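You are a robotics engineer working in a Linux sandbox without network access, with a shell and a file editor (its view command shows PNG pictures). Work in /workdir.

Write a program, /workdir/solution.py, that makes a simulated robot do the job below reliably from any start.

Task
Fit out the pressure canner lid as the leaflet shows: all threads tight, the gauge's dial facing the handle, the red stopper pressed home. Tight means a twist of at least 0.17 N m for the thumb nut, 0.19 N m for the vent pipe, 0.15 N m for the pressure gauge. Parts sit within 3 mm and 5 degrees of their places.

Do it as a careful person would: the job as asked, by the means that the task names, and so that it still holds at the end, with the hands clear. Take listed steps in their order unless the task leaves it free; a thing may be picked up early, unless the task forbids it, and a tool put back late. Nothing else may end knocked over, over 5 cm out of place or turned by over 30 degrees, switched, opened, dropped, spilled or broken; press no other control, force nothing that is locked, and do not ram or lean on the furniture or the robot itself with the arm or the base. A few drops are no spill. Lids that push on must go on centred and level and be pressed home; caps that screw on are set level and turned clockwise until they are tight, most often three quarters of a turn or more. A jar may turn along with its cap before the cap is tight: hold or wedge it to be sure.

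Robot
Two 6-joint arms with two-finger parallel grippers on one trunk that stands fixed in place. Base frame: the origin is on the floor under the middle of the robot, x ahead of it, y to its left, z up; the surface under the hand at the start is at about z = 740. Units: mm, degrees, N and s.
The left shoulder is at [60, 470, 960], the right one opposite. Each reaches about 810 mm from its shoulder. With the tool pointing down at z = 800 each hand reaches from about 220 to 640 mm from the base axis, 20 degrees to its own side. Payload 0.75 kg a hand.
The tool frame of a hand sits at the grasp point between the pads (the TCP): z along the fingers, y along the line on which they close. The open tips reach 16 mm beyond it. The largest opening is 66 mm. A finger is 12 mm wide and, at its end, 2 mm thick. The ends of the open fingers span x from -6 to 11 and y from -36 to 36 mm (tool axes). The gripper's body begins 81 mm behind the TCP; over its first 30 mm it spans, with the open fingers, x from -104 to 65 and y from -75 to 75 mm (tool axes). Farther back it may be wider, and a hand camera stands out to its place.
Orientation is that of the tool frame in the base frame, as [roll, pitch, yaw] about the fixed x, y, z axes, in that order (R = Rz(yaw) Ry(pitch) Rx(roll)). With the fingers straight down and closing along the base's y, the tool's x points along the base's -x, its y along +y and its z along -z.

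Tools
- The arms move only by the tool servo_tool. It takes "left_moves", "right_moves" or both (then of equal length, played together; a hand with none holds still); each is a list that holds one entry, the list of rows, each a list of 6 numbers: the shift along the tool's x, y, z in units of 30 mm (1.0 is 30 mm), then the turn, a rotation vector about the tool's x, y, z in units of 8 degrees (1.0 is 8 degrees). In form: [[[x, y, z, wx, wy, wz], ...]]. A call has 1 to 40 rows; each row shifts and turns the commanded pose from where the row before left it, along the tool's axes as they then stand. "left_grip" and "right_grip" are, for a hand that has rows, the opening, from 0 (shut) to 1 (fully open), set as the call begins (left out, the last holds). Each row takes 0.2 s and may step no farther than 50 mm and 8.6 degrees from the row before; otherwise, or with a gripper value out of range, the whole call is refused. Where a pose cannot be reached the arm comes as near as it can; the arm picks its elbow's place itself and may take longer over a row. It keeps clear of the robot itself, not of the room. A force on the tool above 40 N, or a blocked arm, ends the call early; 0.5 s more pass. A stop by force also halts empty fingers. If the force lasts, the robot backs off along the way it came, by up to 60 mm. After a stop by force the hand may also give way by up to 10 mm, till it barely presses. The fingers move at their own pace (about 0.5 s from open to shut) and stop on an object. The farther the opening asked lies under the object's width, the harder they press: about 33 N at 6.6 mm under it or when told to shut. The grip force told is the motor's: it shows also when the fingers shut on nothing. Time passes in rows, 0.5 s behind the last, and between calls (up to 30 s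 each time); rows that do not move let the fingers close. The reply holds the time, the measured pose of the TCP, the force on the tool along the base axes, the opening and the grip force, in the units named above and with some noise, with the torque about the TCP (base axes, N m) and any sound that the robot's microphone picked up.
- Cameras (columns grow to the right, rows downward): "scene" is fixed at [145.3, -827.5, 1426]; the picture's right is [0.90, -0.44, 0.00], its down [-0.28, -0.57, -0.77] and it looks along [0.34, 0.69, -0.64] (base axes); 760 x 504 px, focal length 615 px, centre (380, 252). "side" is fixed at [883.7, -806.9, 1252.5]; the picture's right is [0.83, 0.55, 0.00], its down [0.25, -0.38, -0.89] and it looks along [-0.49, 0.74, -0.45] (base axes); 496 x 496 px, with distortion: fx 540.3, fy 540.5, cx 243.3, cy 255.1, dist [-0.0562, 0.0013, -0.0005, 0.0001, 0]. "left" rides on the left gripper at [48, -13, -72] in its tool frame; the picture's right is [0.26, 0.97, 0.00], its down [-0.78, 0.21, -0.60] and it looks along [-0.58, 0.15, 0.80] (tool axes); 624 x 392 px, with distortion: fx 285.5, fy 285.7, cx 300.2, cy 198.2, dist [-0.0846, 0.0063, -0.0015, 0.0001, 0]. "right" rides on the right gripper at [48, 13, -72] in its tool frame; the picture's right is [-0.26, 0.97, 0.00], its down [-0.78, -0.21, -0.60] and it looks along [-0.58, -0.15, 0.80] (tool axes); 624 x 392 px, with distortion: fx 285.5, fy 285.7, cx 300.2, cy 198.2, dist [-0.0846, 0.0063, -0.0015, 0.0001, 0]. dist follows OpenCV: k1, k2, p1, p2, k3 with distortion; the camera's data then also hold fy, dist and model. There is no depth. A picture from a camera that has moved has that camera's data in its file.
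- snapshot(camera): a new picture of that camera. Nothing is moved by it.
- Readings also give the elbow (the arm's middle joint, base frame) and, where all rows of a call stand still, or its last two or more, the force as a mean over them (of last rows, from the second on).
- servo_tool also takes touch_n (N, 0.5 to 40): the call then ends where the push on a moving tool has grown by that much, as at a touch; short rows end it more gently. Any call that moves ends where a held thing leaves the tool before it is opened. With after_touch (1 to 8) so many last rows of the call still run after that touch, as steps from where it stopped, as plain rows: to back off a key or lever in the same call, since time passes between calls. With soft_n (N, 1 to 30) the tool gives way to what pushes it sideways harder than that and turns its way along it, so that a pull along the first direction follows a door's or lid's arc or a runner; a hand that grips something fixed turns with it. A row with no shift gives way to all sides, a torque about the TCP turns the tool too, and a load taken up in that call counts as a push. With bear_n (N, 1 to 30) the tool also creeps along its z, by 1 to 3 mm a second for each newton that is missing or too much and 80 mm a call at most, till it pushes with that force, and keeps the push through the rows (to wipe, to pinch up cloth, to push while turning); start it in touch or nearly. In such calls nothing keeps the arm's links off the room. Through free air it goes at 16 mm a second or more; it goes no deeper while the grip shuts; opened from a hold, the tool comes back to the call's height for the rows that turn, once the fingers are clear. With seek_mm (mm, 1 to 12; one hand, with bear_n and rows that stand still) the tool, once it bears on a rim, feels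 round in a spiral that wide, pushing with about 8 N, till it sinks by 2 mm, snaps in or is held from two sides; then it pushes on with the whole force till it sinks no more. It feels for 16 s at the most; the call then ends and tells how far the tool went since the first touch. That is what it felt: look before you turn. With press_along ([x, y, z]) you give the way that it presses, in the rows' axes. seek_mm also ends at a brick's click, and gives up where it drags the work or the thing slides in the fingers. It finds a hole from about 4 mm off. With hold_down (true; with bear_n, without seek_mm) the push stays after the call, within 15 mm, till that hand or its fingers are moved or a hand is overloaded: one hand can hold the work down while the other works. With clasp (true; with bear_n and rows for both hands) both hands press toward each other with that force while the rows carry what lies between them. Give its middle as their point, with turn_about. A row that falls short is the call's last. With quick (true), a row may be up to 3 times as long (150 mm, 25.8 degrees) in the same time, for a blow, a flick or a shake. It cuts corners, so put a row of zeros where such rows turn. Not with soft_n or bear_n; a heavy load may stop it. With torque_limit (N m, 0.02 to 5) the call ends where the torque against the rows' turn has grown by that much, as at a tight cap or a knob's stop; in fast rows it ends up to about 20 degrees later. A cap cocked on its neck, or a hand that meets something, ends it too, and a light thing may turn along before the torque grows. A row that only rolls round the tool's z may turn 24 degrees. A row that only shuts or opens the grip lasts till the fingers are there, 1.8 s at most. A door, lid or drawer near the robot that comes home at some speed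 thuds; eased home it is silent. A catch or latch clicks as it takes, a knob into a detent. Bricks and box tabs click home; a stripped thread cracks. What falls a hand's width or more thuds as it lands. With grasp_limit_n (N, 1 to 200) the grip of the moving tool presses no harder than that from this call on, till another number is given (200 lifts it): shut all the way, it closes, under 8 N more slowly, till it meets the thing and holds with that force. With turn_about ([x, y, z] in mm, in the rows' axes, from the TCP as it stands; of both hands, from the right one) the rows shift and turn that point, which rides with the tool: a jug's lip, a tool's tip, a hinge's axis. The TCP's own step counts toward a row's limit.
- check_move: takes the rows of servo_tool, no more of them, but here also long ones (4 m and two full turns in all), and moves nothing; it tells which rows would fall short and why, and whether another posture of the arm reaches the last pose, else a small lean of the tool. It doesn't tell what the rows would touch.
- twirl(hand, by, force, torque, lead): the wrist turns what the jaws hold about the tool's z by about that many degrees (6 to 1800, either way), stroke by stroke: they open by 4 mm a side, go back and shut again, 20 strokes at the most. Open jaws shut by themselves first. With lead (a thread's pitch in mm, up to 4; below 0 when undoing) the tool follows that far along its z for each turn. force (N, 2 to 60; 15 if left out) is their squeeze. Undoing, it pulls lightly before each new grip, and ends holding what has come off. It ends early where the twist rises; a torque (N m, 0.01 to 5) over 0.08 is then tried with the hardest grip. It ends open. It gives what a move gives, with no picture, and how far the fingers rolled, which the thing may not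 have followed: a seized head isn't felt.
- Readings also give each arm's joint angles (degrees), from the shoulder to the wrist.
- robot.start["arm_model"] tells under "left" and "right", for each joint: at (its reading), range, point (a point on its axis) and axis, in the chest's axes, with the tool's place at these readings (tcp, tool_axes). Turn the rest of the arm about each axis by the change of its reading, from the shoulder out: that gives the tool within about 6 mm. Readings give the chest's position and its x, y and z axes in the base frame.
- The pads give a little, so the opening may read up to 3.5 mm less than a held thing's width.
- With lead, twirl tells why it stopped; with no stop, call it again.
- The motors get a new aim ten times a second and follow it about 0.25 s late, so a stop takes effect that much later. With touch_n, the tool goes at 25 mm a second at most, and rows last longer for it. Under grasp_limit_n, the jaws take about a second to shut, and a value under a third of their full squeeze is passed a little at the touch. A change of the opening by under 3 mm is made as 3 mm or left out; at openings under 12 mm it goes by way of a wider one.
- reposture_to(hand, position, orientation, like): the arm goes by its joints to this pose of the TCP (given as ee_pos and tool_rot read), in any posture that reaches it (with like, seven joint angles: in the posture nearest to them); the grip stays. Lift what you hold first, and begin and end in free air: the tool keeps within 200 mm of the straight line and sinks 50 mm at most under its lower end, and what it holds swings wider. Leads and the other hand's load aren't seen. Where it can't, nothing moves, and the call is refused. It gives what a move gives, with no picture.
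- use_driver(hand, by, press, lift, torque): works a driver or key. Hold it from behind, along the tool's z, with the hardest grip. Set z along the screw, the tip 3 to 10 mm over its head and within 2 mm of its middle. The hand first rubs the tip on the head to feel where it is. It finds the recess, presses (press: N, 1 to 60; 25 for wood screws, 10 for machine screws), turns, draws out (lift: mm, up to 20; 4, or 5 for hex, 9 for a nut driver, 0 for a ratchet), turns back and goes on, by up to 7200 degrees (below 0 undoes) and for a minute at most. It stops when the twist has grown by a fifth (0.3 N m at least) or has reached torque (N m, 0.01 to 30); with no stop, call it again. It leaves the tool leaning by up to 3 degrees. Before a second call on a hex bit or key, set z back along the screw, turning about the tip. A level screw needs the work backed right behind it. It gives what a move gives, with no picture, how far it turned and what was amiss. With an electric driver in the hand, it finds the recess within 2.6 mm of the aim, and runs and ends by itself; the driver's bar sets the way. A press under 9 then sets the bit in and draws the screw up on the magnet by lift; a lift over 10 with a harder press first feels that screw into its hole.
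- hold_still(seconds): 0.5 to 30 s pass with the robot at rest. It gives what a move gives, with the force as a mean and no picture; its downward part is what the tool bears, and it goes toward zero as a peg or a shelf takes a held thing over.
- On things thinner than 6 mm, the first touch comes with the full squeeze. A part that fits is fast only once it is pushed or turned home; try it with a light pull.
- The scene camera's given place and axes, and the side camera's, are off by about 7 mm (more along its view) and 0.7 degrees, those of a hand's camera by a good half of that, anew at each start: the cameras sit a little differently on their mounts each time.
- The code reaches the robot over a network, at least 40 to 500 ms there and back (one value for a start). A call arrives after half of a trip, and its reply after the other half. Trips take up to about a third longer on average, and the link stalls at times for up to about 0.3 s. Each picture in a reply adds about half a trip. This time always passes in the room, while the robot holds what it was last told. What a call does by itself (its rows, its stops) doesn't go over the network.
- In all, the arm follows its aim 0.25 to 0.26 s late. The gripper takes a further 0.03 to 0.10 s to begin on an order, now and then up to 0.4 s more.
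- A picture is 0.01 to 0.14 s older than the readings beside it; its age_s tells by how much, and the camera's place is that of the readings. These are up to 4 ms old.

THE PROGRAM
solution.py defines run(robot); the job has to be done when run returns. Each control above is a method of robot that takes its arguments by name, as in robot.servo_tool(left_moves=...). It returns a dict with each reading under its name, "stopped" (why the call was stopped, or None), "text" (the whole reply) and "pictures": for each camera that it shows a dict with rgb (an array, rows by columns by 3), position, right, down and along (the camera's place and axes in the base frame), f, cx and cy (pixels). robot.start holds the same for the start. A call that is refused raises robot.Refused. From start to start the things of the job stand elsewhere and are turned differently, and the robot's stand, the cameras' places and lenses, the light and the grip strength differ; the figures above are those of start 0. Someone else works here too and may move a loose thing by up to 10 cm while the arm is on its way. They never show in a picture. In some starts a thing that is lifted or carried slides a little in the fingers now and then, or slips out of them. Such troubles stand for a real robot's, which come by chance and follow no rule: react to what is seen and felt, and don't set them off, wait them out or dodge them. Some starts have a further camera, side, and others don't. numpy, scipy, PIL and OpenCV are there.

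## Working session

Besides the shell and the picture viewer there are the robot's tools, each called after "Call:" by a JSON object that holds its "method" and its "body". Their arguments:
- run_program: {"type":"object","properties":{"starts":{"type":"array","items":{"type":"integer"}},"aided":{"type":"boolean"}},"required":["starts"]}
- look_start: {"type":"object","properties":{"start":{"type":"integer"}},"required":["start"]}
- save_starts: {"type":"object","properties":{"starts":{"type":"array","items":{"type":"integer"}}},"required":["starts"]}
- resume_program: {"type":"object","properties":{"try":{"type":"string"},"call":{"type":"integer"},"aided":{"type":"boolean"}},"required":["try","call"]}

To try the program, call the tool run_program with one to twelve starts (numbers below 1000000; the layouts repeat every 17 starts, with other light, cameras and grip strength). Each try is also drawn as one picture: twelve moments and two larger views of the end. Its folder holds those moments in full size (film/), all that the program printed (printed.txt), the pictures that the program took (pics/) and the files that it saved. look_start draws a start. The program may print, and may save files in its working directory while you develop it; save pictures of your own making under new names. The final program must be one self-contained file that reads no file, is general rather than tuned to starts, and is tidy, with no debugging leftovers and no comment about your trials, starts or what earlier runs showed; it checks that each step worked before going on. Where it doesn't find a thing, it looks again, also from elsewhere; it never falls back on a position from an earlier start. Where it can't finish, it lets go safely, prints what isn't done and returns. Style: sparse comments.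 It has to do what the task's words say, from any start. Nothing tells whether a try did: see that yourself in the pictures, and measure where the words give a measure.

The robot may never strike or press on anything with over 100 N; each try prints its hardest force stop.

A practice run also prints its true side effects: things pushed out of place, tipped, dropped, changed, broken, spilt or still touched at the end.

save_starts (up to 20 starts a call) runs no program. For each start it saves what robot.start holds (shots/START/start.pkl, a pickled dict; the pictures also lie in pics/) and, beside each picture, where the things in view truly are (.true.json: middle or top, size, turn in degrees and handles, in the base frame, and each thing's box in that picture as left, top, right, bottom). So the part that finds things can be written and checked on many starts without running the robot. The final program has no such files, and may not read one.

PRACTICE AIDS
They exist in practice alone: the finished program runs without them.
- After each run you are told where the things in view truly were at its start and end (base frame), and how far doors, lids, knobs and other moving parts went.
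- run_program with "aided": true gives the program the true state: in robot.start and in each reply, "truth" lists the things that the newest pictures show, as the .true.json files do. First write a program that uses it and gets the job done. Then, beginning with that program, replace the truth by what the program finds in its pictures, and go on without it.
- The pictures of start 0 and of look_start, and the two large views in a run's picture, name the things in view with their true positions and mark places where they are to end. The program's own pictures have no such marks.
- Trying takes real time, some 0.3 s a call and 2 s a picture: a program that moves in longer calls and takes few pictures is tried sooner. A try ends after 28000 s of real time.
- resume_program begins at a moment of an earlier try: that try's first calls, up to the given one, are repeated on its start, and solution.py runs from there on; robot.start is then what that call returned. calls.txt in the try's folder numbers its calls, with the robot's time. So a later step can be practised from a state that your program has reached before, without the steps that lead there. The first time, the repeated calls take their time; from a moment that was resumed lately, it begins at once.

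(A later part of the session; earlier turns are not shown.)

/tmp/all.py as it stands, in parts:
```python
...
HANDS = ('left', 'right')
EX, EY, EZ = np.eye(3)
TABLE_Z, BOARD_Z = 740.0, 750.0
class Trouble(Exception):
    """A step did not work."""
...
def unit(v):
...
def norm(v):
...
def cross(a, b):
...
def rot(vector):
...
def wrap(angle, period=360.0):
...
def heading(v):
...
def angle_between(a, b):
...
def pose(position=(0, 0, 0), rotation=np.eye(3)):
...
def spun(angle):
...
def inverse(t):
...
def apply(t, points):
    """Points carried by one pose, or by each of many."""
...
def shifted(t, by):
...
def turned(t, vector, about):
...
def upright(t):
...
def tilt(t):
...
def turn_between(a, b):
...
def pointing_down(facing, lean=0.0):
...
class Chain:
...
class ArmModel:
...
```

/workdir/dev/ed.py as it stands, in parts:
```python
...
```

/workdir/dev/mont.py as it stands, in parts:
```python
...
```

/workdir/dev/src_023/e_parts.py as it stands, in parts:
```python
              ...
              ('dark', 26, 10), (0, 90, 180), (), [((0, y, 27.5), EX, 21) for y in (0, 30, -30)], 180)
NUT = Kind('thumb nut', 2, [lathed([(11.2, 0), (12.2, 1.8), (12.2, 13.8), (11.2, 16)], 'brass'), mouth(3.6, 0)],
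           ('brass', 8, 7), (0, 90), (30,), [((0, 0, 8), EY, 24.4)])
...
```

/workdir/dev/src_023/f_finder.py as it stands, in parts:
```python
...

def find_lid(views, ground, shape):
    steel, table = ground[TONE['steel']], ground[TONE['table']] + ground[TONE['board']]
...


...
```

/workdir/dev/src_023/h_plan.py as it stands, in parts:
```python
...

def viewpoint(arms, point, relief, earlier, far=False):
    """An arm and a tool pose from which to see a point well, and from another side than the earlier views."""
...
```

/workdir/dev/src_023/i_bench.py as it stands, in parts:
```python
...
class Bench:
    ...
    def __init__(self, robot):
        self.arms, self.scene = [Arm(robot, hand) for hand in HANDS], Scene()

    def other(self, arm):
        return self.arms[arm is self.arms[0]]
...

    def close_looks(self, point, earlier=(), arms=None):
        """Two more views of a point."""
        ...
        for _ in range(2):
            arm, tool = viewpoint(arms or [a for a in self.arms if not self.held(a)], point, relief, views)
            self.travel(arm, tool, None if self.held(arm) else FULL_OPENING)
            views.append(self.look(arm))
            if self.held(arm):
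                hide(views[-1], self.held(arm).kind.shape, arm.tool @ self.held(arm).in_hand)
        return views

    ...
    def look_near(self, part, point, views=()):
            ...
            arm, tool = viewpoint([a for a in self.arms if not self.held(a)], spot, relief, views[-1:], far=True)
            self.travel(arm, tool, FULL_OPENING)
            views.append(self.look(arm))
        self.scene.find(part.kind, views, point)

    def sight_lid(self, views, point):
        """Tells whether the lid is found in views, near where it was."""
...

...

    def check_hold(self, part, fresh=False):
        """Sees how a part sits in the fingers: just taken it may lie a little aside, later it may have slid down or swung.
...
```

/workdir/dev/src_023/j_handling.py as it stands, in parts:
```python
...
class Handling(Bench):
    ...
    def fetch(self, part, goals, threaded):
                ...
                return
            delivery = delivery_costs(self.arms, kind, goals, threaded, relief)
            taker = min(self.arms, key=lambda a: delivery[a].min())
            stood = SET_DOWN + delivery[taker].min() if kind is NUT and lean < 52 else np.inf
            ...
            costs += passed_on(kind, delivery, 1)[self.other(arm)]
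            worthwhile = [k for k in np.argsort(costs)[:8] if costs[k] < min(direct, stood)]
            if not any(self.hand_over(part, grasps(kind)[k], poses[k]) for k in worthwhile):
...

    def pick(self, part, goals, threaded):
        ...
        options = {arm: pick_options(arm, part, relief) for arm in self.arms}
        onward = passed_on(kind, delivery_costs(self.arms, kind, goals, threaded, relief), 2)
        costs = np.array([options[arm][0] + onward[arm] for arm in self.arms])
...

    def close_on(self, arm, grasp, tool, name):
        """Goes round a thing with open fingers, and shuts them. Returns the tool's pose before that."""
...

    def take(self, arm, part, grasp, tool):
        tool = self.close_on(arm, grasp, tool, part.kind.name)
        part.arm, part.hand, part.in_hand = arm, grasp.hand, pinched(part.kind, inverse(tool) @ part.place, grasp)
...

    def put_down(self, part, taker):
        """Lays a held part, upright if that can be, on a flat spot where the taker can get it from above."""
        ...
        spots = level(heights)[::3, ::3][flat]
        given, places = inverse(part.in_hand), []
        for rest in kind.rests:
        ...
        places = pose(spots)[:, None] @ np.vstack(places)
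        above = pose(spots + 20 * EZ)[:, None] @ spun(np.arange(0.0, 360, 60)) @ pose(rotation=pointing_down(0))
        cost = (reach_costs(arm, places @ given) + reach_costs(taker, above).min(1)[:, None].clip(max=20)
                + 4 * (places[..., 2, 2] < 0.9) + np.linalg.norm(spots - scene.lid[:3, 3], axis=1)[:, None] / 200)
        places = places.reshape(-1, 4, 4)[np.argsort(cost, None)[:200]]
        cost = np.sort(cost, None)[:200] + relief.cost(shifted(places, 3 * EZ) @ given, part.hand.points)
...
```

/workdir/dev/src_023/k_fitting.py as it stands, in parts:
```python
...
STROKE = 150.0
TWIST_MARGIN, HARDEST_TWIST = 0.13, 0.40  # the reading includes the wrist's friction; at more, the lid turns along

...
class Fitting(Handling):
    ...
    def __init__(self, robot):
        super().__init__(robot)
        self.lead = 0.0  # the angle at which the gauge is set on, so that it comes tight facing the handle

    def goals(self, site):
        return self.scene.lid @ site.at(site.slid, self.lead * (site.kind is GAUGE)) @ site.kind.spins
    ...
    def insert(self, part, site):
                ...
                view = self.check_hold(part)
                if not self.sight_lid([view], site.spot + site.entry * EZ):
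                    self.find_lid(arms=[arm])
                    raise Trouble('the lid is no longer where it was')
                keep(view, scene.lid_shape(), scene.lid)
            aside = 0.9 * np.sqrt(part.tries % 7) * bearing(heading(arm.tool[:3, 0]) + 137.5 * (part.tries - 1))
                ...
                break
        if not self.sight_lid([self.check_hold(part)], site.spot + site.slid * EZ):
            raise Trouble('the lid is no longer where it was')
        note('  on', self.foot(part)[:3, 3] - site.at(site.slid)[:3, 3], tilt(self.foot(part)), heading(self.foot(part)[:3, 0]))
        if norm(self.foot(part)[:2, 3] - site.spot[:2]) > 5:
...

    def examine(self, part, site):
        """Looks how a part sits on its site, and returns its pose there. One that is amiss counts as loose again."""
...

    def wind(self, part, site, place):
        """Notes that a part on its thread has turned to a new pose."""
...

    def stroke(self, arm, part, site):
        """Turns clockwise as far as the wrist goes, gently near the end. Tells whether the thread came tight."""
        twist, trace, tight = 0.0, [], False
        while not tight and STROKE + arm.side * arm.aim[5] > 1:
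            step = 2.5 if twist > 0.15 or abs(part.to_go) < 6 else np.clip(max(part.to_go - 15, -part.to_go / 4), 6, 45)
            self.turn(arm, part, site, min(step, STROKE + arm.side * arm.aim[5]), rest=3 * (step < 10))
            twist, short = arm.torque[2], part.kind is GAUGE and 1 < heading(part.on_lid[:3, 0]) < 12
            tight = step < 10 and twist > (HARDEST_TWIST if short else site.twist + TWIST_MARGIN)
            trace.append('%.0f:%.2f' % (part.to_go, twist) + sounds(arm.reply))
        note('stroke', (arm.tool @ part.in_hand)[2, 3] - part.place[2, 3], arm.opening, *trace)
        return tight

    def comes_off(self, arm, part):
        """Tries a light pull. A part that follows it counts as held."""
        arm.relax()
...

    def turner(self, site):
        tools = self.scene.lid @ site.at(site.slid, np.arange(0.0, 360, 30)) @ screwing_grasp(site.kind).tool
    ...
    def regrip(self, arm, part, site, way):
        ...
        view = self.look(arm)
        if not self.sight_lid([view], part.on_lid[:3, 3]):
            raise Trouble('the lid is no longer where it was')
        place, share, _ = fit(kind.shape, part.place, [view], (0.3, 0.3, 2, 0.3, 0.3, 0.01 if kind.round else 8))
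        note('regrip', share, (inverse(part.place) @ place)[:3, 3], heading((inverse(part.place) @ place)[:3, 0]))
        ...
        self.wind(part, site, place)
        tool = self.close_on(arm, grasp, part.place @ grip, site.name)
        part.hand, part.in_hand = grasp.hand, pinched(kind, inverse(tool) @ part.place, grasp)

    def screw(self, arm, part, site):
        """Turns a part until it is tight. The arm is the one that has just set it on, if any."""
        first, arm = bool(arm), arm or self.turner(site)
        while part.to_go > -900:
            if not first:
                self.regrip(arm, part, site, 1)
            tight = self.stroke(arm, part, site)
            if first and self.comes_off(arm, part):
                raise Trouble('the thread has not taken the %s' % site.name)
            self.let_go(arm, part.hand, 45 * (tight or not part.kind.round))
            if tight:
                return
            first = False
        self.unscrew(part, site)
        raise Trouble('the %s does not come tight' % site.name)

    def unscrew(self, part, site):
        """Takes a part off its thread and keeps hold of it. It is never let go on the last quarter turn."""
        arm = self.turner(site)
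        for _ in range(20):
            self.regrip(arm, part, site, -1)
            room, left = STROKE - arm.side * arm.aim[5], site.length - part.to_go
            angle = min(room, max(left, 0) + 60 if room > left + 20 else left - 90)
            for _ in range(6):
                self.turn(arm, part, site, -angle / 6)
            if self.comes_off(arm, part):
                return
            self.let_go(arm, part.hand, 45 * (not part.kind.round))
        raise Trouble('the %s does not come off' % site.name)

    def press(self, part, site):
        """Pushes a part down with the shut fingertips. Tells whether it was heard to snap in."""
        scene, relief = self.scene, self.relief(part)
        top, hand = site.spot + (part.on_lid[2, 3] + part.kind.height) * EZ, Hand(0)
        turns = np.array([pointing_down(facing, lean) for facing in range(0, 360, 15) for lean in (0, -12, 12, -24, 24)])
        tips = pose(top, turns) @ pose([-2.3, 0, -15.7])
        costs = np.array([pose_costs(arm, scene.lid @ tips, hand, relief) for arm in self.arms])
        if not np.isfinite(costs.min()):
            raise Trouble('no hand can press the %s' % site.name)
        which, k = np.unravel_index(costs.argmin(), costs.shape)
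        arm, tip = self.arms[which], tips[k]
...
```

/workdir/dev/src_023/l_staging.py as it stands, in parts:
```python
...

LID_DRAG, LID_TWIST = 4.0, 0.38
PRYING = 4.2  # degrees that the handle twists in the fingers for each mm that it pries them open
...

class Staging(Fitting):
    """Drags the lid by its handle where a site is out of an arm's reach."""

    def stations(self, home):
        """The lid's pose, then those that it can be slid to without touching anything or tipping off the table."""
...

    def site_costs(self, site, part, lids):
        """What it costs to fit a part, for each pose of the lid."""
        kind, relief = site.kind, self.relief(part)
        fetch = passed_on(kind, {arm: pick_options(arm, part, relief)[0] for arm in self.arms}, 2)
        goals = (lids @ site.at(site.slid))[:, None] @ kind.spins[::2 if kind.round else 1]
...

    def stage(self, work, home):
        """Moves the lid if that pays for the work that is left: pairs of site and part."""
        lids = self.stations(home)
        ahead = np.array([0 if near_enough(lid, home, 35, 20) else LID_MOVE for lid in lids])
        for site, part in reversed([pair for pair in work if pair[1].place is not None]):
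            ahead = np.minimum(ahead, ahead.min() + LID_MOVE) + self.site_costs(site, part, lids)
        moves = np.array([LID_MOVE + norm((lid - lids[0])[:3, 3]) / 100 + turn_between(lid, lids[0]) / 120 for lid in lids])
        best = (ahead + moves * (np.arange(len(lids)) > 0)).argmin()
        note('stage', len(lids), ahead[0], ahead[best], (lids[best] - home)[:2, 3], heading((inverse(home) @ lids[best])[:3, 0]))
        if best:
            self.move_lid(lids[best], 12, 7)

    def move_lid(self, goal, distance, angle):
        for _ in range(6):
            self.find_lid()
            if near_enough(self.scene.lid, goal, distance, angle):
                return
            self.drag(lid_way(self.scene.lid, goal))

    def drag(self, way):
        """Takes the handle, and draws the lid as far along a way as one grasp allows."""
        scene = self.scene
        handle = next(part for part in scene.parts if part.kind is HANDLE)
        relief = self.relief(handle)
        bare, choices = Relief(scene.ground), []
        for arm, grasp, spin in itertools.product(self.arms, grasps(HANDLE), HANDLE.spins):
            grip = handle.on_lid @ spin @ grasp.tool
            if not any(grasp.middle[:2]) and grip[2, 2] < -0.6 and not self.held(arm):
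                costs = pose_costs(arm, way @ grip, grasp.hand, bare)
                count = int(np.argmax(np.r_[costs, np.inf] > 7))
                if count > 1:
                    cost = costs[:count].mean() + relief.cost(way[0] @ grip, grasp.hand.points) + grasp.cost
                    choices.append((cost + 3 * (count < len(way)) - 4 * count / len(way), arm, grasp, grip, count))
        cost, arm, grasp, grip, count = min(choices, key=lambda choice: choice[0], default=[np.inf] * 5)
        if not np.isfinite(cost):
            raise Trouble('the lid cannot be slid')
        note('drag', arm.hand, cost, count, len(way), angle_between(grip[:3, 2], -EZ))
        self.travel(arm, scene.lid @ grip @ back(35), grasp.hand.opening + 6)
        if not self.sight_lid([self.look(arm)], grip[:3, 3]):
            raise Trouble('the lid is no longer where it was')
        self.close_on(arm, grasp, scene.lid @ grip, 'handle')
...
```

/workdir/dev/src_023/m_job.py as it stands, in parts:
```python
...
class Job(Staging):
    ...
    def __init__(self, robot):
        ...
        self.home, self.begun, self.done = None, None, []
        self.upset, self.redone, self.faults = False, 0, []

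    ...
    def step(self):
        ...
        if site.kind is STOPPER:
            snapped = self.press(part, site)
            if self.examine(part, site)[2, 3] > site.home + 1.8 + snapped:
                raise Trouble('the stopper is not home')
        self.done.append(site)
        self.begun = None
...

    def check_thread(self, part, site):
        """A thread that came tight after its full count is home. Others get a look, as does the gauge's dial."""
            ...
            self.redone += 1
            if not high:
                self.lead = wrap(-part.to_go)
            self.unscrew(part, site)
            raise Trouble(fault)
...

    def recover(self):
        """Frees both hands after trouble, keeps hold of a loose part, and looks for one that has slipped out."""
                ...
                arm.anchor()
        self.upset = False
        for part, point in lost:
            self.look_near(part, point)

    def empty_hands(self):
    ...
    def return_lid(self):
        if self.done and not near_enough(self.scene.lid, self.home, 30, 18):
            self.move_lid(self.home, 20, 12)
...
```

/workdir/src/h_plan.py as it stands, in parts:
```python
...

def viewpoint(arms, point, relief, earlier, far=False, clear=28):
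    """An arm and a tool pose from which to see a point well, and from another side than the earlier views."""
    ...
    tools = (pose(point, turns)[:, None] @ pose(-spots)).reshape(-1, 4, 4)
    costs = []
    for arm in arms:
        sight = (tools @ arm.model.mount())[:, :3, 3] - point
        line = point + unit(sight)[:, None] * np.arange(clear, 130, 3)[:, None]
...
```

View /workdir/v/a.png

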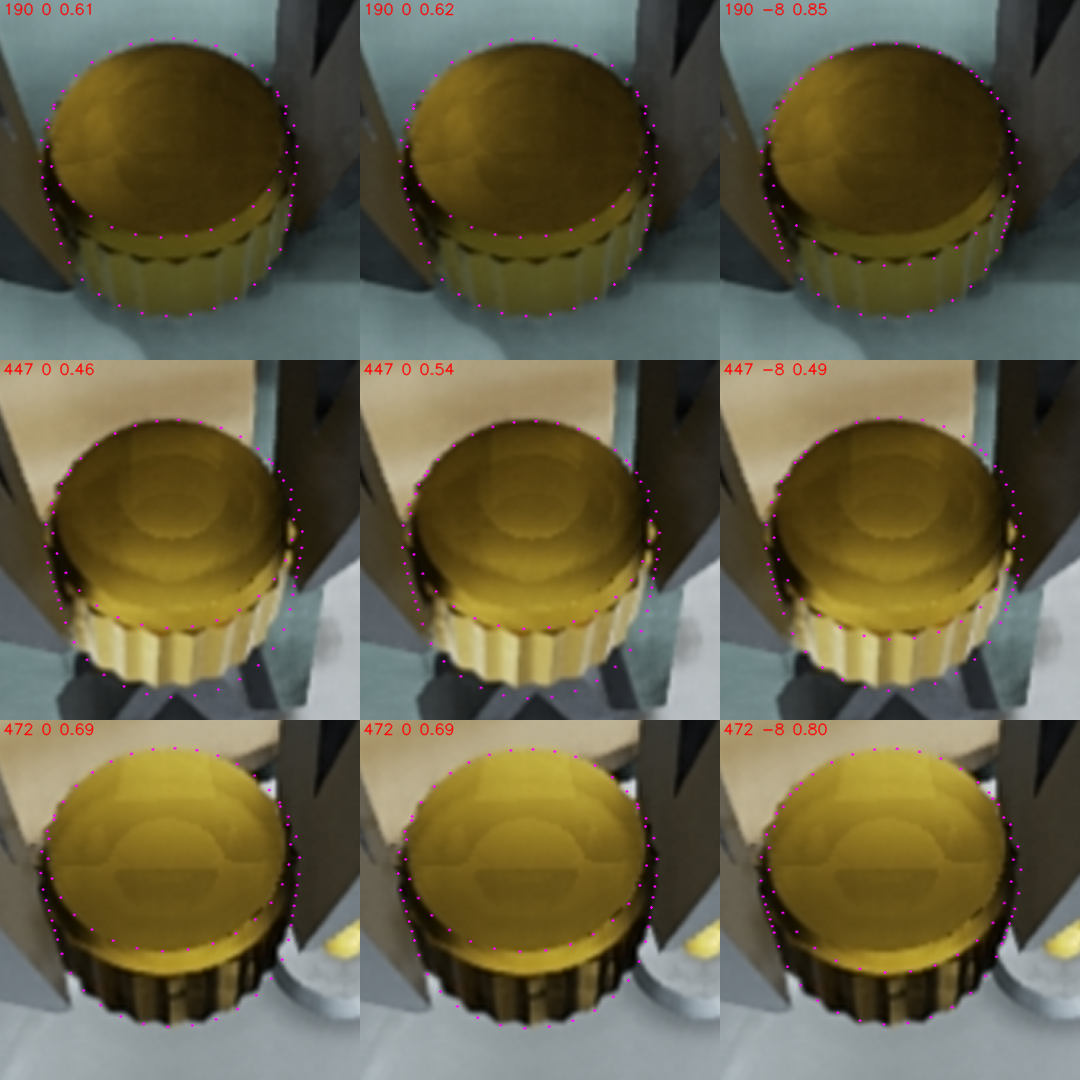

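```bash
cd /workdir; grep -h " hold " runs/023_start*/notes.txt | python3 -c "
import sys,re,collections
import numpy as np
D=collections.defaultdict(list)
for l in sys.stdin:
    m=re.match(r'#(\d+) \S+ hold (.*?) (fresh)? ?([-0-9.]+) \[(.*?)\] \[(.*?)\] \[(.*?)\]',l)
    D[m.group(2).strip(),bool(m.group(3))].append([float(m.group(4))]+[float(x) for x in m.group(6).split()+m.group(7).split()])
np.set_printoptions(precision=2,suppress=True,linewidth=200)
for k in sorted(D):
    a=np.array(D[k]); print(k,len(a),'score min %.2f med %.2f'%(a[:,0].min(),np.median(a[:,0])),'sd',a[:,1:].std(0),'swings',a[np.abs(a[:,5])>3,5])
"
cat > dev/t44.py <<'E'
exec(open('/workdir/dev/lib.py').read())
import re
W=[]
for s in (0,1,3,5,7,11):
    calls=[]
    for l in open('/workdir/runs/023_start%d/notes.txt'%s):
        m=re.match(r'#(\d+) \S+ hold thumb nut (fresh)',l)
        if m: calls.append(int(m.group(1)))
    calls=calls[:5]
    V,L,mod,S=restore('023_%d'%s,only=lambda n:n in calls)
    for v in V:
        k=[x for x in L['kept'] if x[0]==v.call][0]; ih=inverse(v.tool)@k[2]
        if ih[2,2]<-0.9: v.start=s; v.ih=ih; W.append(v)
pickle.dump([(v.start,v.call,v.ih) for v in W],open('/tmp/nuts.pkl','wb'))
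print(len(W))
def score(shape0,sw=0):
    out=[]
    for view in W:
        mid=apply(view.ih,NUT.middle); in_hand=pose(mid,rot(180*EX))@pose(-NUT.middle)
        pad=view.tool@pose([PAD,0,11]); way=cross(EY,apply(inverse(pad),view.eye)); axes=pad[:3,:3]@rot(heading(way[::-2])*EY)
        shape=moved(shape0,inverse(pad)@view.tool@in_hand); shifts=np.outer(steps(3,1),axes[:,2])
        start=pad@pose(rotation=rot([0,sw,0])); start=shifted(start,shifts[match(shape,start,view,shifts).argmax()])
        place,share,_=fit(shape,start,[view],(0.15,0.6,2,1.5,2,1.5),REACHES[2:],axes)
        out.append(share/2+match(shape,place,view)[0])
    return np.array(out)
def build(p): return [rod(p[0],p[1],p[2],'brass'),rod(p[3],0,p[4],'brass'),mouth(3.6,0)]
if __name__=='__main__':
    print('old',score(NUT.shape).mean(),score(NUT.shape,-8).mean(),score(NUT.shape,-16).mean())
    p=np.array([12.1,1.8,13.8,11.3,16.]); best=score(build(p)).mean(); print(p,best)
    for st in (0.5,0.25,0.25,0.12):
        for j in range(4):
            for sg in (1,-1):
                while True:
                    q=p.copy(); q[j]+=sg*st*(1 if j in(0,3) else 2); s=score(build(q)).mean()
                    if s<=best: break
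                    p,best=q,s
        print(p,best)
    for sw in (0,-8,-16,8): print(sw,score(build(p),sw))
E
python3 dev/t44.py
```

```text
('gauge', False) 33 score min 0.86 med 1.08 sd [0.14 0.19 0.87 0.23 0.29 0.44] swings []
('gauge', True) 15 score min 0.77 med 1.08 sd [0.57 0.21 0.32 0.29 0.48 0.36] swings []
('handle', False) 22 score min 0.71 med 1.32 sd [0.98 0.16 1.75 0.44 1.58 0.46] swings [7.5]
('handle', True) 9 score min 0.95 med 1.22 sd [0.26 0.2  0.15 2.   0.39 0.73] swings []
('regulator', False) 12 score min 0.90 med 1.08 sd [0.   0.04 0.05 0.07 0.09 0.04] swings []
('regulator', True) 4 score min 1.21 med 1.29 sd [0.19 0.25 0.13 0.04 0.18 0.07] swings []
('stopper', False) 16 score min 0.76 med 0.99 sd [0.04 0.11 0.07 0.13 0.05 0.06] swings []
('stopper', True) 8 score min 0.78 med 0.99 sd [0.51 0.26 0.3  0.26 0.65 0.09] swings []
('thumb nut', False) 141 score min 0.70 med 1.09 sd [0.04 0.11 0.48 0.15 1.63 0.02] swings [ -8.   -7.9 -15.9]
('thumb nut', True) 70 score min 0.76 med 1.01 sd [0.45 0.2  0.26 0.18 2.73 0.05] swings [-15.3 -16.2]
('vent pipe', False) 20 score min 0.64 med 1.00 sd [0.2  0.12 0.6  0.14 0.14 0.22] swings []
('vent pipe', True) 10 score min 0.65 med 1.12 sd [0.28 0.17 0.16 0.38 0.34 0.26] swings []
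('washer', False) 30 score min 0.94 med 1.60 sd [0.23 0.09 0.54 0.07 3.26 0.04] swings [16.  -8.1]
('washer', True) 10 score min 1.53 med 1.61 sd [0.24 0.18 0.13 0.14 0.33 0.06] swings []
('weight ring', False) 24 score min 0.98 med 1.37 sd [0.04 0.15 0.26 0.32 0.16 0.05] swings []
('weight ring', True) 8 score min 1.14 med 1.36 sd [0.32 0.35 0.17 0.26 1.15 0.05] swings []
19
old 0.92411935 0.90100026 0.78666955
[12.1  1.8 13.8 11.3 16. ] 0.9653783
[12.1  2.8 14.8 11.3 16. ] 1.0944395
[12.35  2.8  14.8  11.3  16.  ] 1.1312292
[12.35  2.8  14.8  11.3  16.  ] 1.1312292
[12.23  2.8  14.8  11.18 16.  ] 1.136867
0 [0.78 1.34 1.27 1.34 1.31 1.12 1.11 1.16 0.96 1.28 0.82 1.16 1.18 1.37 1.14 1.2  1.04 1.21 0.82]
-8 [0.95 1.17 1.03 1.08 1.06 0.96 0.96 0.93 0.8  1.11 0.61 0.91 0.94 1.05 1.02 1.02 1.13 0.94 0.8 ]
-16 [0.96 0.89 0.66 0.8  0.86 0.82 0.66 0.76 0.64 0.9  0.49 0.7  0.62 0.8  0.62 0.83 0.98 0.64 0.97]
8 [0.77 1.22 1.22 1.24 1.24 1.07 0.82 0.93 0.8  1.08 0.72 1.02 1.09 1.18 0.96 1.05 1.12 1.03 0.84]
```

```bash
cd /workdir; grep -H " hold " runs/023_start*/notes.txt | python3 -c "
import sys,re
for l in sys.stdin:
    m=re.search(r'\] \[([^\]]*)\] [0-9.]+$',l.strip())
    if abs(float(m.group(1).split()[1]))>3: print(l.strip().replace('runs/023_start','').replace('/notes.txt',''))
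"
cat > dev/t45.py <<'E'
exec(open('/workdir/dev/t44.py').read().split("if __name__")[0])
ims=[]; shape0=build([12.25,2.6,14.7,11.2,16])
for k in (0,8,10,16,18,1,5,9):
    view=W[k]; mid=apply(view.ih,NUT.middle); in_hand=pose(mid,rot(180*EX))@pose(-NUT.middle)
    pad=view.tool@pose([PAD,0,11]); way=cross(EY,apply(inverse(pad),view.eye)); axes=pad[:3,:3]@rot(heading(way[::-2])*EY)
    shape=moved(shape0,inverse(pad)@view.tool@in_hand); shifts=np.outer(steps(3,1),axes[:,2])
    start=shifted(pad,shifts[match(shape,pad,view,shifts).argmax()])
    place,share,_=fit(shape,start,[view],(0.15,0.6,2,1.5,2,1.5),REACHES[2:],axes)
    P=apply(place,outline(shape,apply(inverse(place),view.eye))[0])
    ims.append(label(crop(view,pad[:3,3],18,290,[(P,(255,0,255))]),'%d %d %.2f %s'%(view.start,view.call,share,mid.round(1))))
mont(ims,4,'/workdir/v/a.png')
E
python3 dev/t45.py
```

```text
1:#101 176s hold handle  1.05 [-7.4 0.6 30.7] [-4.5 -0.2 8.2] [-0.8 7.5 -0.5] 20.80
1:#195 341s hold thumb nut  1.07 [1.7 0.6 15.1] [0.1 0.4 1.1] [-0.1 -8.0 0.0] 23.70
11:#190 340s hold thumb nut fresh 0.89 [1.9 0.8 10.1] [0.4 0.8 0.2] [0.3 -15.3 0.0] 23.40
11:#219 387s hold thumb nut  0.98 [1.4 0.8 10.7] [0.0 0.1 0.2] [0.2 -7.9 -0.0] 23.40
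11:#447 735s hold thumb nut fresh 0.77 [2.9 1.1 11.2] [1.3 1.1 0.8] [0.1 -16.2 -0.0] 24.20
11:#476 786s hold thumb nut  0.88 [0.5 0.8 9.6] [-0.0 0.1 -0.4] [0.1 -15.9 0.0] 23.80
11:#713 1153s hold washer  0.94 [1.5 0.4 12.0] [-0.9 0.2 -1.5] [0.0 16.0 -0.0] 23.40
5:#685 1096s hold washer  1.16 [1.9 0.3 15.2] [0.0 -0.0 0.2] [-0.1 -8.1 -0.0] 23.60
19
```

View /workdir/v/a.png

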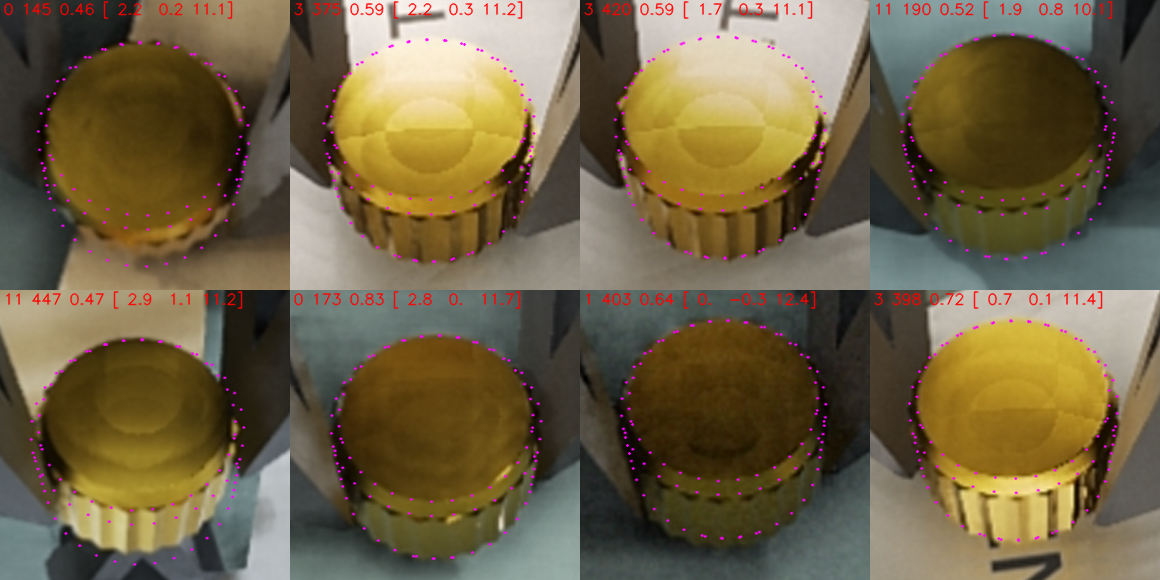

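```bash
cd /workdir; cat > /tmp/p2.py <<'E'
exec(open('/workdir/dev/ed.py').read())
sub('e_',"[lathed([(11.2, 0), (12.2, 1.8), (12.2, 13.8), (11.2, 16)], 'brass'), mouth(3.6, 0)]","[rod(12.25, 2.3, 14.7, 'brass'), rod(11.2, 0, 16, 'brass'), mouth(3.6, 0)]")
sub('h_',"def viewpoint(arms, point, relief, earlier, far=False, clear=28):","def viewpoint(arms, point, relief, earlier, far=False):")
sub('h_',"    costs = []\n    for arm in arms:\n        sight","    costs, clear = [], np.clip((look_up(relief.loose, point) - point[2]) / 0.7, 28, 70)\n    for arm in arms:\n        sight")

# bench
sub('i_',"""        self.arms, self.scene = [Arm(robot, hand) for hand in HANDS], Scene()
""","""        self.arms, self.scene = [Arm(robot, hand) for hand in HANDS], Scene()
        self.poor_views = []
""")
sub('i_',"""point, relief, views)
            self.travel(arm, tool, None if""","""point, relief, views + self.poor_views[-3:])
            self.travel(arm, tool, None if""")
between('i_',"    def sight_lid(","    def find_lid(",'''    def sight_lid(self, views, point, without=None):
        """Tells whether the lid is found in views, near where it was."""
        scene, shape = self.scene, self.scene.lid_shape(without)
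        place, share = fit_lid(shape, scene.lid, views, point, 7, 5)
        if share < 0.58:
            wide = fit_lid(shape, scene.lid, views, point, 28, 30)[0]
            place, share = max((place, share), fit_lid(shape, wide, views, point, 4, 5), key=lambda f: f[1])
        note('lid', share, apply(place - scene.lid, point), turn_between(place, scene.lid))
        if share > 0.45:
            scene.place_lid(place)
        return share > 0.45

    def confirm_lid(self, view, point):
        if not self.sight_lid([view], point):
            self.lid_in_doubt = True
            raise Trouble('the lid is not seen where it was')

''')
between('i_',"    def find_lid(","    def check_hold(",'''    def find_lid(self):
        views = []
        for _ in range(2):
            views = self.close_looks(apply(self.scene.lid, LID_TOP * EZ), views)
            if self.sight_lid(views, LID_TOP * EZ):
                break
        else:
            self.scene.read(self.look_round())
        self.lid_in_doubt = False

''')
sub('i_',"        self.poor_views = []\n","        self.poor_views, self.lid_in_doubt = [], False\n")
sub('i_',"def close_looks(self, point, earlier=(), arms=None):","def close_looks(self, point, earlier=()):")
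sub('i_',"viewpoint(arms or [a for a in self.arms if not self.held(a)], point","viewpoint([a for a in self.arms if not self.held(a)], point")
sub('i_',"""            self.travel(arm, tool, None if self.held(arm) else FULL_OPENING)
            views.append(self.look(arm))
            if self.held(arm):
                hide(views[-1], self.held(arm).kind.shape, arm.tool @ self.held(arm).in_hand)
        return views""","""            self.travel(arm, tool, FULL_OPENING)
            views.append(self.look(arm))
        return views""")

# handling
between('j_',"            delivery = delivery_costs(self.arms, kind, goals, threaded, relief)\n","            worthwhile",'''            delivery, crossing = delivery_costs(self.arms, kind, goals, threaded, relief), self.crossing(kind, relief)
            stood, taker = min(((SET_DOWN + delivery[a].min() + (0 if a is arm else crossing), a) for a in (arm, self.other(arm))),
                               key=lambda way: way[0])
            stood = stood if kind is NUT and lean < 52 else np.inf
            costs, poses = passing_costs(kind, given, part.hand)
            costs += passed_on(kind, delivery, 2, crossing)[self.other(arm)]
''')
sub('j_',"delivery_costs(self.arms, kind, goals, threaded, relief), 2)","delivery_costs(self.arms, kind, goals, threaded, relief), 3, self.crossing(kind, relief))")
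between('j_',"    def put_down(","        given, places = inverse",'''    def flat_spots(self, kind, relief):
        heights, size = relief.tight[::CELL, ::CELL], np.ptp(kind.points, axis=0).max() / 2
        high, low = (pick(heights, footprint=disc((size + more) / CELL))
                     for pick, more in ((ndimage.maximum_filter, 22), (ndimage.minimum_filter, 8)))
        flat = ndimage.binary_erosion(self.scene.table, iterations=15) & (high - low < 1.5) & (high < TABLE_Z + 45)
        return level(heights)[::3, ::3][flat[::3, ::3]]

    def crossing(self, kind, relief):
        """The cost of the best spot for a nut that both hands reach from above."""
        spots = self.flat_spots(kind, relief) if kind is NUT else np.zeros((0, 3))
        return sum(overhead_costs(arm, spots[np.abs(spots[:, 1]) < 150] + 20 * EZ) for arm in self.arms).min(initial=np.inf)

    def put_down(self, part, taker):
        """Lays a held part, upright if that can be, on a flat spot where the taker can get it from above."""
        arm, kind, scene, relief = part.arm, part.kind, self.scene, self.relief()
        spots = self.flat_spots(kind, relief)
''')
sub('j_',"""        above = pose(spots + 20 * EZ)[:, None] @ spun(np.arange(0.0, 360, 60)) @ pose(rotation=pointing_down(0))
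        cost = (reach_costs(arm, places @ given) + reach_costs(taker, above).min(1)[:, None].clip(max=20)
                + 4 * (places[..., 2, 2] < 0.9) + np.linalg.norm(spots - scene.lid[:3, 3], axis=1)[:, None] / 200)
""","""        apart = np.linalg.norm(spots - scene.lid[:3, 3], axis=1)
        cost = overhead_costs(taker, spots + 20 * EZ).clip(max=20) + apart / 200 + (2 if taker is not arm else 12) * (apart < LID_RADIUS)
        cost = cost[:, None] + reach_costs(arm, places @ given) + 4 * (places[..., 2, 2] < 0.9)
""")
E
python3 /tmp/p2.py
```

```text
(no output)
```

```bash
cd /workdir; cat > /tmp/p3.py <<'E'
exec(open('/workdir/dev/ed.py').read())
sub('k_',"TWIST_MARGIN, HARDEST_TWIST = 0.13, 0.40  # the reading includes the wrist's friction; at more, the lid turns along",
 "TWIST_MARGIN, HARDEST_TWIST = 0.14, 0.45  # the reading includes the wrist's friction\nGAUGE_LEAD = -2.5")
sub('k_',"self.lead = 0.0  #","self.lead = GAUGE_LEAD  #")
sub('k_',"""                if not self.sight_lid([view], site.spot + site.entry * EZ):
                    self.find_lid(arms=[arm])
                    raise Trouble('the lid is no longer where it was')
""","""                self.confirm_lid(view, site.spot + site.entry * EZ)
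""")
sub('k_',"""        if not self.sight_lid([self.check_hold(part)], site.spot + site.slid * EZ):
            raise Trouble('the lid is no longer where it was')
""","""        for _ in range(2 * bool(site.twist)):
            arm.push(tool(site.slid), 4)
            note('  push', self.foot(part)[:3, 3] - site.at(site.slid)[:3, 3], arm.force)
        self.confirm_lid(self.check_hold(part), site.spot + site.slid * EZ)
""")
between('k_',"    def examine(","    def wind(",'''    def sight_part(self, part, site, views):
        """The pose of a part that has been put on the lid, seen together with the lid; None where the views show no such thing."""
        scene, kind, point = self.scene, part.kind, apply(part.on_lid, part.kind.middle)
        if kind is GAUGE:
            place, score = search(kind.shape, part.place @ spun(np.arange(-90.0, 90, 10)), views, 6, 6, 3)
            if score > 0.6 * kind.sure:
                self.wind(part, site, right_way_round(kind, place, views, 0.3))
        if not (self.sight_lid(views, point) or self.sight_lid(views, point, part)):
            self.find_lid()
            return None
        place, score = search(kind.shape, [part.place], views, 2, 6, 3)
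        for view in views:
            keep(view, kind.shape, place)
        seen = inverse(scene.lid) @ place
        note('EXAMINE', site.name, score, seen[:3, 3] - site.at(site.home)[:3, 3], tilt(seen), heading(seen[:3, 0]))
        return seen if score > 0.6 * kind.sure and seen[2, 3] > site.home - 3 else None

    def examine(self, part, site):
        """Looks how a part sits on its site, and returns its pose there. One that is amiss counts as loose again."""
        scene, views = self.scene, []
        highest = site.slid if site.twist or part.kind is STOPPER else site.home
        for _ in range(3):
            views = self.close_looks(part.middle, views[-2:])
            seen = self.sight_part(part, site, views)
            if seen is not None and norm(seen[:2, 3] - site.spot[:2]) < 2.5 and seen[2, 3] < highest + 2.2 and tilt(seen) < 4.5:
                if part.kind is GAUGE:
                    self.wind(part, site, scene.lid @ seen)
                part.on_lid = site.at(seen[2, 3], heading(seen[:3, 0]))
                scene.place_lid(scene.lid)
                return part.on_lid
        point, part.on_lid, part.place = part.middle, None, None if seen is None else scene.lid @ seen
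        if seen is None:
            self.look_near(part, point, views)
        raise Trouble('the %s is not in its place' % site.name)

''')
between('k_',"    def stroke(","    def turner(",'''    def stroke(self, arm, part, site):
        """Turns clockwise as far as the wrist goes, gently near the end. Tells whether the thread came tight.
        A gauge that is tight just short of facing the handle is turned a little harder."""
        twist, trace, tight = 0.0, [], False
        while not tight and STROKE + arm.side * arm.aim[5] > 1:
            step = 2 if twist > 0.15 or abs(part.to_go) < 6 else np.clip(max(part.to_go - 15, -part.to_go / 4), 6, 45)
            self.turn(arm, part, site, min(step, STROKE + arm.side * arm.aim[5]), rest=6 if twist > 0.15 else 3 * (step < 10))
            twist, short = arm.torque[2], part.kind is GAUGE and 1 < heading(part.on_lid[:3, 0]) < 30
            tight = step < 10 and twist > (HARDEST_TWIST if short else site.twist + TWIST_MARGIN)
            trace.append('%.0f:%.2f' % (part.to_go, twist) + sounds(arm.reply))
        note('stroke', (arm.tool @ part.in_hand)[2, 3] - part.place[2, 3], arm.opening, *trace)
        return tight

''')
sub('k_',"""        if not self.sight_lid([view], part.on_lid[:3, 3]):
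            raise Trouble('the lid is no longer where it was')
        place, share""","""        self.confirm_lid(view, part.on_lid[:3, 3])
        place, share""")
between('k_',"    def screw(",None,'''    def screw(self, arm, part, site):
        """Turns a part until it is tight. The arm is the one that has just set it on, if any."""
        holding, arm = bool(arm), arm or self.turner(site)
        while part.to_go > -900:
            if not holding:
                self.regrip(arm, part, site, 1)
            tight, holding = self.stroke(arm, part, site), False
            self.let_go(arm, part.hand, 45 * (tight or not part.kind.round))
            if tight:
                return
        self.unscrew(part, site)
        raise Trouble('the %s does not come tight' % site.name)

    def unscrew(self, part, site):
        """Takes a part off its thread and keeps hold of it. It is never let go near the thread's end."""
        arm, part.to_go = self.turner(site), max(part.to_go, 5.0)
        while not part.arm:
            self.regrip(arm, part, site, -1)
            room, left = STROKE - arm.side * arm.aim[5], site.length - part.to_go
            last = room > left + 45 or left < 60
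            for _ in range(6):
                self.turn(arm, part, site, -min(room, left + 90 if last else left - 45) / 6)
                if arm.torque[2] < -2 * HARDEST_TWIST:
                    raise Trouble('the %s does not turn back' % site.name)
            if last:
                part.arm, part.on_lid = arm, None
            else:
                self.let_go(arm, part.hand, 45 * (not part.kind.round))

    def press(self, part, site):
        """Pushes a part down with the lowest edge of the shut fingertips, until it snaps in."""
        scene, relief = self.scene, self.relief(part)
        top, hand = site.spot + (part.on_lid[2, 3] + part.kind.height) * EZ, Hand(0)
        ways = list(itertools.product(range(0, 360, 15), (0, -12, 12, -24, 24)))
        tips = np.array([pose(top, pointing_down(facing, lean)) @ pose([-2.3 - 4.5 * np.sign(lean), 0, -15.7]) for facing, lean in ways])
        costs = np.array([pose_costs(arm, scene.lid @ tips, hand, relief) for arm in self.arms])
        if not np.isfinite(costs.min()):
            raise Trouble('no hand can press the %s' % site.name)
        for tip in self.pressed:
            costs += 3 * (tips[:, :3, 0] @ tip[:3, 0]).clip(0)
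        which, k = np.unravel_index(costs.argmin(), costs.shape)
        arm, tip = self.arms[which], tips[k]
        self.pressed.append(tip)
        note('press way', arm.hand, ways[k])
        self.travel(arm, shifted(scene.lid @ tip, 30 * EZ), 0.0)
        self.confirm_lid(self.look(arm), top)
        tool = scene.lid @ tip
        arm.move(shifted(tool, 5 * EZ), 6)
        arm.settle(shifted(tool, 4 * EZ), 15 * EZ, 0.7, 2)
        arm.move(shifted(tool, -1 * EZ), 2, free=False)
        for force in (5, 10, 15, 19, 22, 25, 28, 30, 32, 34):
            arm.push(tool, force)
            note('press', force, apply(arm.tool - tool, 15.7 * EZ), arm.force)
            if arm.snaps or norm(arm.force) > 36:
                break
        arm.send([arm.aim + share * (arm.resting() - arm.aim) for share in (0.3, 0.6, 1)])
        arm.move(shifted(arm.tool, 40 * EZ), 8, free=False)
''')
sub('k_',"so that it comes tight facing the handle\n","so that it comes tight facing the handle\n        self.pressed = []\n")

between('l_',"LID_DRAG, LID_TWIST","class Staging",'''LID_TWIST = 1.1  # N m
STRADDLE, CONTACT = 48.0, 62.0  # the open fingers' angle to the handle: clear of it, and touching it on either side


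def lid_move(start, goal):
    """The shift and the turn from one pose of the lid to another; each may be many."""
    facing = [np.degrees(np.arctan2(t[..., 1, 0], t[..., 0, 0])) for t in (start, goal)]
    return (goal - start)[..., :3, 3] * [1, 1, 0], wrap(facing[1] - facing[0])


def move_costs(start, goal, distance=8, angle=8):
    shift, turn = lid_move(start, goal)
    shift, turn = np.linalg.norm(shift, axis=-1), np.abs(turn)
    return (shift > distance) * (3.5 + shift / 100) + (turn > angle) * (4.5 + turn / 120)


''')
between('l_',"    def stations(","    def site_costs",'''    def turning_costs(self, lids):
        """The cost of getting a hand straight over the handle, for each pose of the lid."""
        return np.min([overhead_costs(arm, lids[:, :3, 3] + 70 * EZ) for arm in self.arms], 0)

    def stations(self, home):
        """The lid's pose, then those that it can be slid to without touching anything or tipping off the table."""
        scene = self.scene
        heights = raised(scene.ground, scene.loose_shape())[::CELL, ::CELL]
        under = np.linalg.norm(GRID - scene.lid[:2, 3], axis=2) < LID_RADIUS
        room = CELL * ndimage.distance_transform_edt(under | (heights < heights.min() + 3))
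        inland = CELL * ndimage.distance_transform_edt(np.maximum.accumulate(scene.table, 0))
        lids = [scene.lid]
        for spot in [scene.lid[:3, 3]] + [home[:3, 3] + shift for shift in itertools.product(range(0, -121, -30), range(-40, 41, 20), [0])]:
            cells = tuple(np.rint((np.linspace(scene.lid[:2, 3], spot[:2], 12) - CORNER) / CELL).astype(int).T)
            if room[cells].min() > min(LID_RADIUS + 10, room[cells][0] - 2) and inland[cells][-1] > min(100, inland[cells][0] - 1):
                lids.append(pose(spot, scene.lid[:3, :3]))
                if self.turning_costs(lids[-1][None])[0] < 4:
                    lids += [pose(spot, home[:3, :3]) @ spun(turn) for turn in np.arange(0.0, 360, 30)]
        return np.array(lids)

''')
sub('l_',"for arm in self.arms}, 2)","for arm in self.arms}, 3, self.crossing(kind, relief))")
between('l_',"    def stage(",None,'''    def stage(self, work, home):
        """Moves the lid if that pays for the work that is left: pairs of site and part."""
        lids = self.stations(home)
        moves, ahead = move_costs(lids[:, None], lids), move_costs(lids, home, 30, 18)
        for site, part in reversed([pair for pair in work if pair[1].place is not None]):
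            here = ahead + self.site_costs(site, part, lids)
            ahead, best = (moves + here).min(1), (moves[0] + here + 0.5 * (moves[0] == 0) * (np.arange(len(lids)) > 0)).argmin()
        note('stage', len(lids), here[0], here[best], (lids[best] - home)[:2, 3], heading((inverse(home) @ lids[best])[:3, 0]))
        if moves[0, best]:
            self.move_lid(lids[best], 12, 8)

    def move_lid(self, goal, distance, angle):
        """Slides and turns the lid; it is turned at that end of its way which is easier to reach."""
        for _ in range(6):
            self.find_lid()
            shift, turn = lid_move(self.scene.lid, goal)
            here, there = self.turning_costs(np.array([self.scene.lid, goal]))
            if abs(turn) > angle and (norm(shift) < distance or here <= there):
                self.spin_lid(turn)
            elif norm(shift) >= distance:
                self.slide_lid(shift)
            else:
                return

    def handle_way(self, choices):
        """Of some choices (arm, hand, tool poses along a way, cost): the best, and how many of its poses can be reached."""
        relief = self.relief(next(part for part in self.scene.parts if part.kind is HANDLE))
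        bare, ranked = Relief(self.scene.ground), []
        for arm, hand, tools, extra in choices:
            costs = pose_costs(arm, tools, hand, bare) + 9 * (np.abs(np.unwrap(arm.chain.solve(tools)[:, 5], period=360)) > JOINT_HIGH[5] - 8)
            count = int(np.argmax(np.r_[costs, np.inf] > 7))
            if count > min(3, len(tools) - 1) and not self.held(arm):
                cost = extra + costs[:count].mean() + relief.cost(tools[0], hand.points) + 3 * (count < len(tools)) - 4 * count / len(tools)
                ranked.append((cost, arm, hand, inverse(self.scene.lid) @ tools[0], (count - 1) / (len(tools) - 1)))
        cost, arm, hand, grip, share = min(ranked, key=lambda choice: choice[0], default=[np.inf] * 5)
        if not np.isfinite(cost):
            raise Trouble('the lid cannot be moved')
        note('drag', arm.hand, cost, share, angle_between(grip[:3, 2], -EZ))
        self.travel(arm, self.scene.lid @ grip @ back(35), min(hand.opening + 6, FULL_OPENING))
        self.confirm_lid(self.look(arm), grip[:3, 3])
        self.lid_in_doubt = True
        return arm, hand, grip, share

    def slide_lid(self, shift):
        """Draws the lid along by its handle, with a pull that grows until it follows."""
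        scene, way = self.scene, shifted(self.scene.lid, np.outer(np.linspace(0, 1, 13), shift))
        grips = [(grasp, pose(LID_TOP * EZ) @ spin @ grasp.tool) for grasp in grasps(HANDLE) for spin in HANDLE.spins
                 if not any(grasp.middle[:2]) and grasp.lean <= 45]
        arm, hand, grip, share = self.handle_way([(arm, g.hand, way @ grip, g.cost) for arm in self.arms for g, grip in grips])
        self.close_on(arm, hand, scene.lid @ grip, 'handle')
        grip, start, goal, pull = inverse(scene.lid) @ arm.tool, scene.lid, way[0, :3, 3] + share * shift, 5.0
        for _ in range(30):
            left = (goal - scene.lid[:3, 3]) * [1, 1, 0]
            if norm(left) < 4:
                break
            step, before = unit(left) * min(norm(left), 14), scene.lid
            path = arm.line(pose(before[:3, 3] + step, start[:3, :3]) @ grip, 7)
            arm.follow(path, free=False, extra=arm.bend(path[-1], pull * unit(left)))
            scene.place_lid(upright(arm.tool @ inverse(grip)))
            scene.lid[2, 3] = start[2, 3]
            pull = np.clip(pull + 0.13 * unit(left) @ (step - (scene.lid - before)[:3, 3]), 0, 18)
            note('  slid', scene.lid[:3, 3] - goal, lid_move(start, scene.lid)[1], pull, arm.opening, arm.force)
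        scene.place_lid(scene.lid)
        self.let_go(arm, hand)

    def spin_lid(self, turn):
        """Turns the lid with the open fingers set across its handle like a key."""
        scene, way, hand = self.scene, np.sign(turn), Hand(FULL_OPENING)
        angles = way * np.linspace(STRADDLE, CONTACT + abs(turn), 4 + int(abs(turn) / 10))
        grips = [spun(angles + side) @ pose((LID_TOP + 34) * EZ, pointing_down(0)) @ pose(-2.3 * EX) for side in (0, 180)]
        arm, hand, grip, share = self.handle_way([(arm, hand, scene.lid @ grip, 0) for arm in self.arms for grip in grips])
        start, centre = scene.lid, scene.lid[:3, 3]
        self.go_round(arm, hand, start @ grip, 'handle')
        goal, angle = share * (CONTACT - STRADDLE + abs(turn)), 0.0
        for _ in range(20):
            if angle > goal - 2:
                break
            tools = [turned(start @ grip, way * a * EZ, centre) for a in np.linspace(angle, min(angle + 20, goal), 9)[1:]]
            path = [arm.model.motor_angles(tool) for tool in tools]
            arm.follow(path, free=False, extra=arm.bend(path[-1], 0 * EZ, way * LID_TWIST * (angle > 0)))
            angle += way * wrap(lid_move(start @ grip, arm.tool)[1] - way * angle)
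            note('  spun', angle, goal, (arm.tool - tools[-1])[:3, 3], arm.torque[2], arm.opening, arm.force, arm.aim - arm.q)
        scene.place_lid(shifted(start, lid_move(tools[-1], arm.tool)[0]) @ spun(way * (angle - CONTACT + STRADDLE)))
        arm.move(turned(arm.tool, way * (STRADDLE - CONTACT) * EZ, arm.tool[:3, 3]), 8, free=False)
        arm.move(arm.tool @ back(45), 8, free=False)
''')
between('j_',"    def close_on(","    def take(",'''    def go_round(self, arm, hand, tool, name):
        arm.move(tool @ back(12), 8, hand.opening)
        arm.settle(tool @ back(12), 12 * EZ, 1.5, 3, 2)
        arm.move(tool, 4, free=False)
        arm.settle(tool, 12 * EZ, 1.3, 1.5, 2)
        if norm(apply(arm.tool - tool, 12 * EZ)) > 6:
            raise Trouble('the fingers do not get round the %s' % name)

    def close_on(self, arm, hand, tool, name):
        """Goes round a thing with open fingers, and shuts them. Returns the tool's pose before that."""
        self.go_round(arm, hand, tool, name)
        before = arm.tool
        arm.grip(0)
        note('shut', apply(inverse(tool) @ before, 12 * EZ) - 12 * EZ, arm.opening, hand.width)
        if not -5 < arm.opening - hand.width < 3:
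            arm.grip(hand.opening)
            arm.move(tool @ back(35), 8)
            raise Trouble('the fingers did not close on the %s' % name)
        return before

''')
sub('j_',"self.close_on(arm, grasp, tool, part.kind.name)","self.close_on(arm, grasp.hand, tool, part.kind.name)")
sub('k_',"self.close_on(arm, grasp, part.place @ grip","self.close_on(arm, grasp.hand, part.place @ grip")

sub('m_',"""            snapped = self.press(part, site)
            if self.examine(part, site)[2, 3] > site.home + 1.8 + snapped:
                raise Trouble('the stopper is not home')
""","""            self.seat(part, site)
""")
sub('m_',"""    def check_thread(""",'''    def seat(self, part, site):
        """Presses the stopper, from other sides if need be, until it is heard to snap in."""
        while not any(arm.snaps for arm in self.arms):
            if len(self.pressed) > 4:
                self.faults.append('the stopper was not heard to snap home')
                return
            self.press(part, site)
            self.examine(part, site)

    def check_thread(''')
sub('m_',"""            if not high:
                self.lead = wrap(-part.to_go)
""","""            if not high:
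                self.adapt_lead(heading(seen[:3, 0]))
""")
sub('m_',"""    def recover(""",'''    def adapt_lead(self, miss):
        """A small miss, or one that repeats itself, is allowed for when the gauge is set on again."""
        if abs(miss) < 15 or any(abs(wrap(miss - earlier)) < 10 for earlier in self.misses):
            self.lead = wrap(self.lead - miss * (0.6 if abs(miss) < 15 else 1))
        self.misses.append(miss)

    def recover(''')
sub('m_',"self.upset, self.redone, self.faults = False, 0, []","self.upset, self.redone, self.misses, self.faults = False, 0, [], []")
sub('m_',"""        self.upset = False
        for part, point in lost:""","""        self.upset = False
        if self.lid_in_doubt:
            self.find_lid()
        for part, point in lost:""")
sub('m_',"if self.done and not near_enough(self.scene.lid, self.home, 30, 18):","if self.done and move_costs(self.scene.lid, self.home, 30, 18):")
E
python3 /tmp/p3.py; grep -n "near_enough\|poor_views\|lid_way\|LID_MOVE" src/*.py
```

```text
src/i_bench.py:31:        self.poor_views, self.lid_in_doubt = [], False
src/i_bench.py:116:            arm, tool = viewpoint([a for a in self.arms if not self.held(a)], point, relief, views + self.poor_views[-3:])
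```

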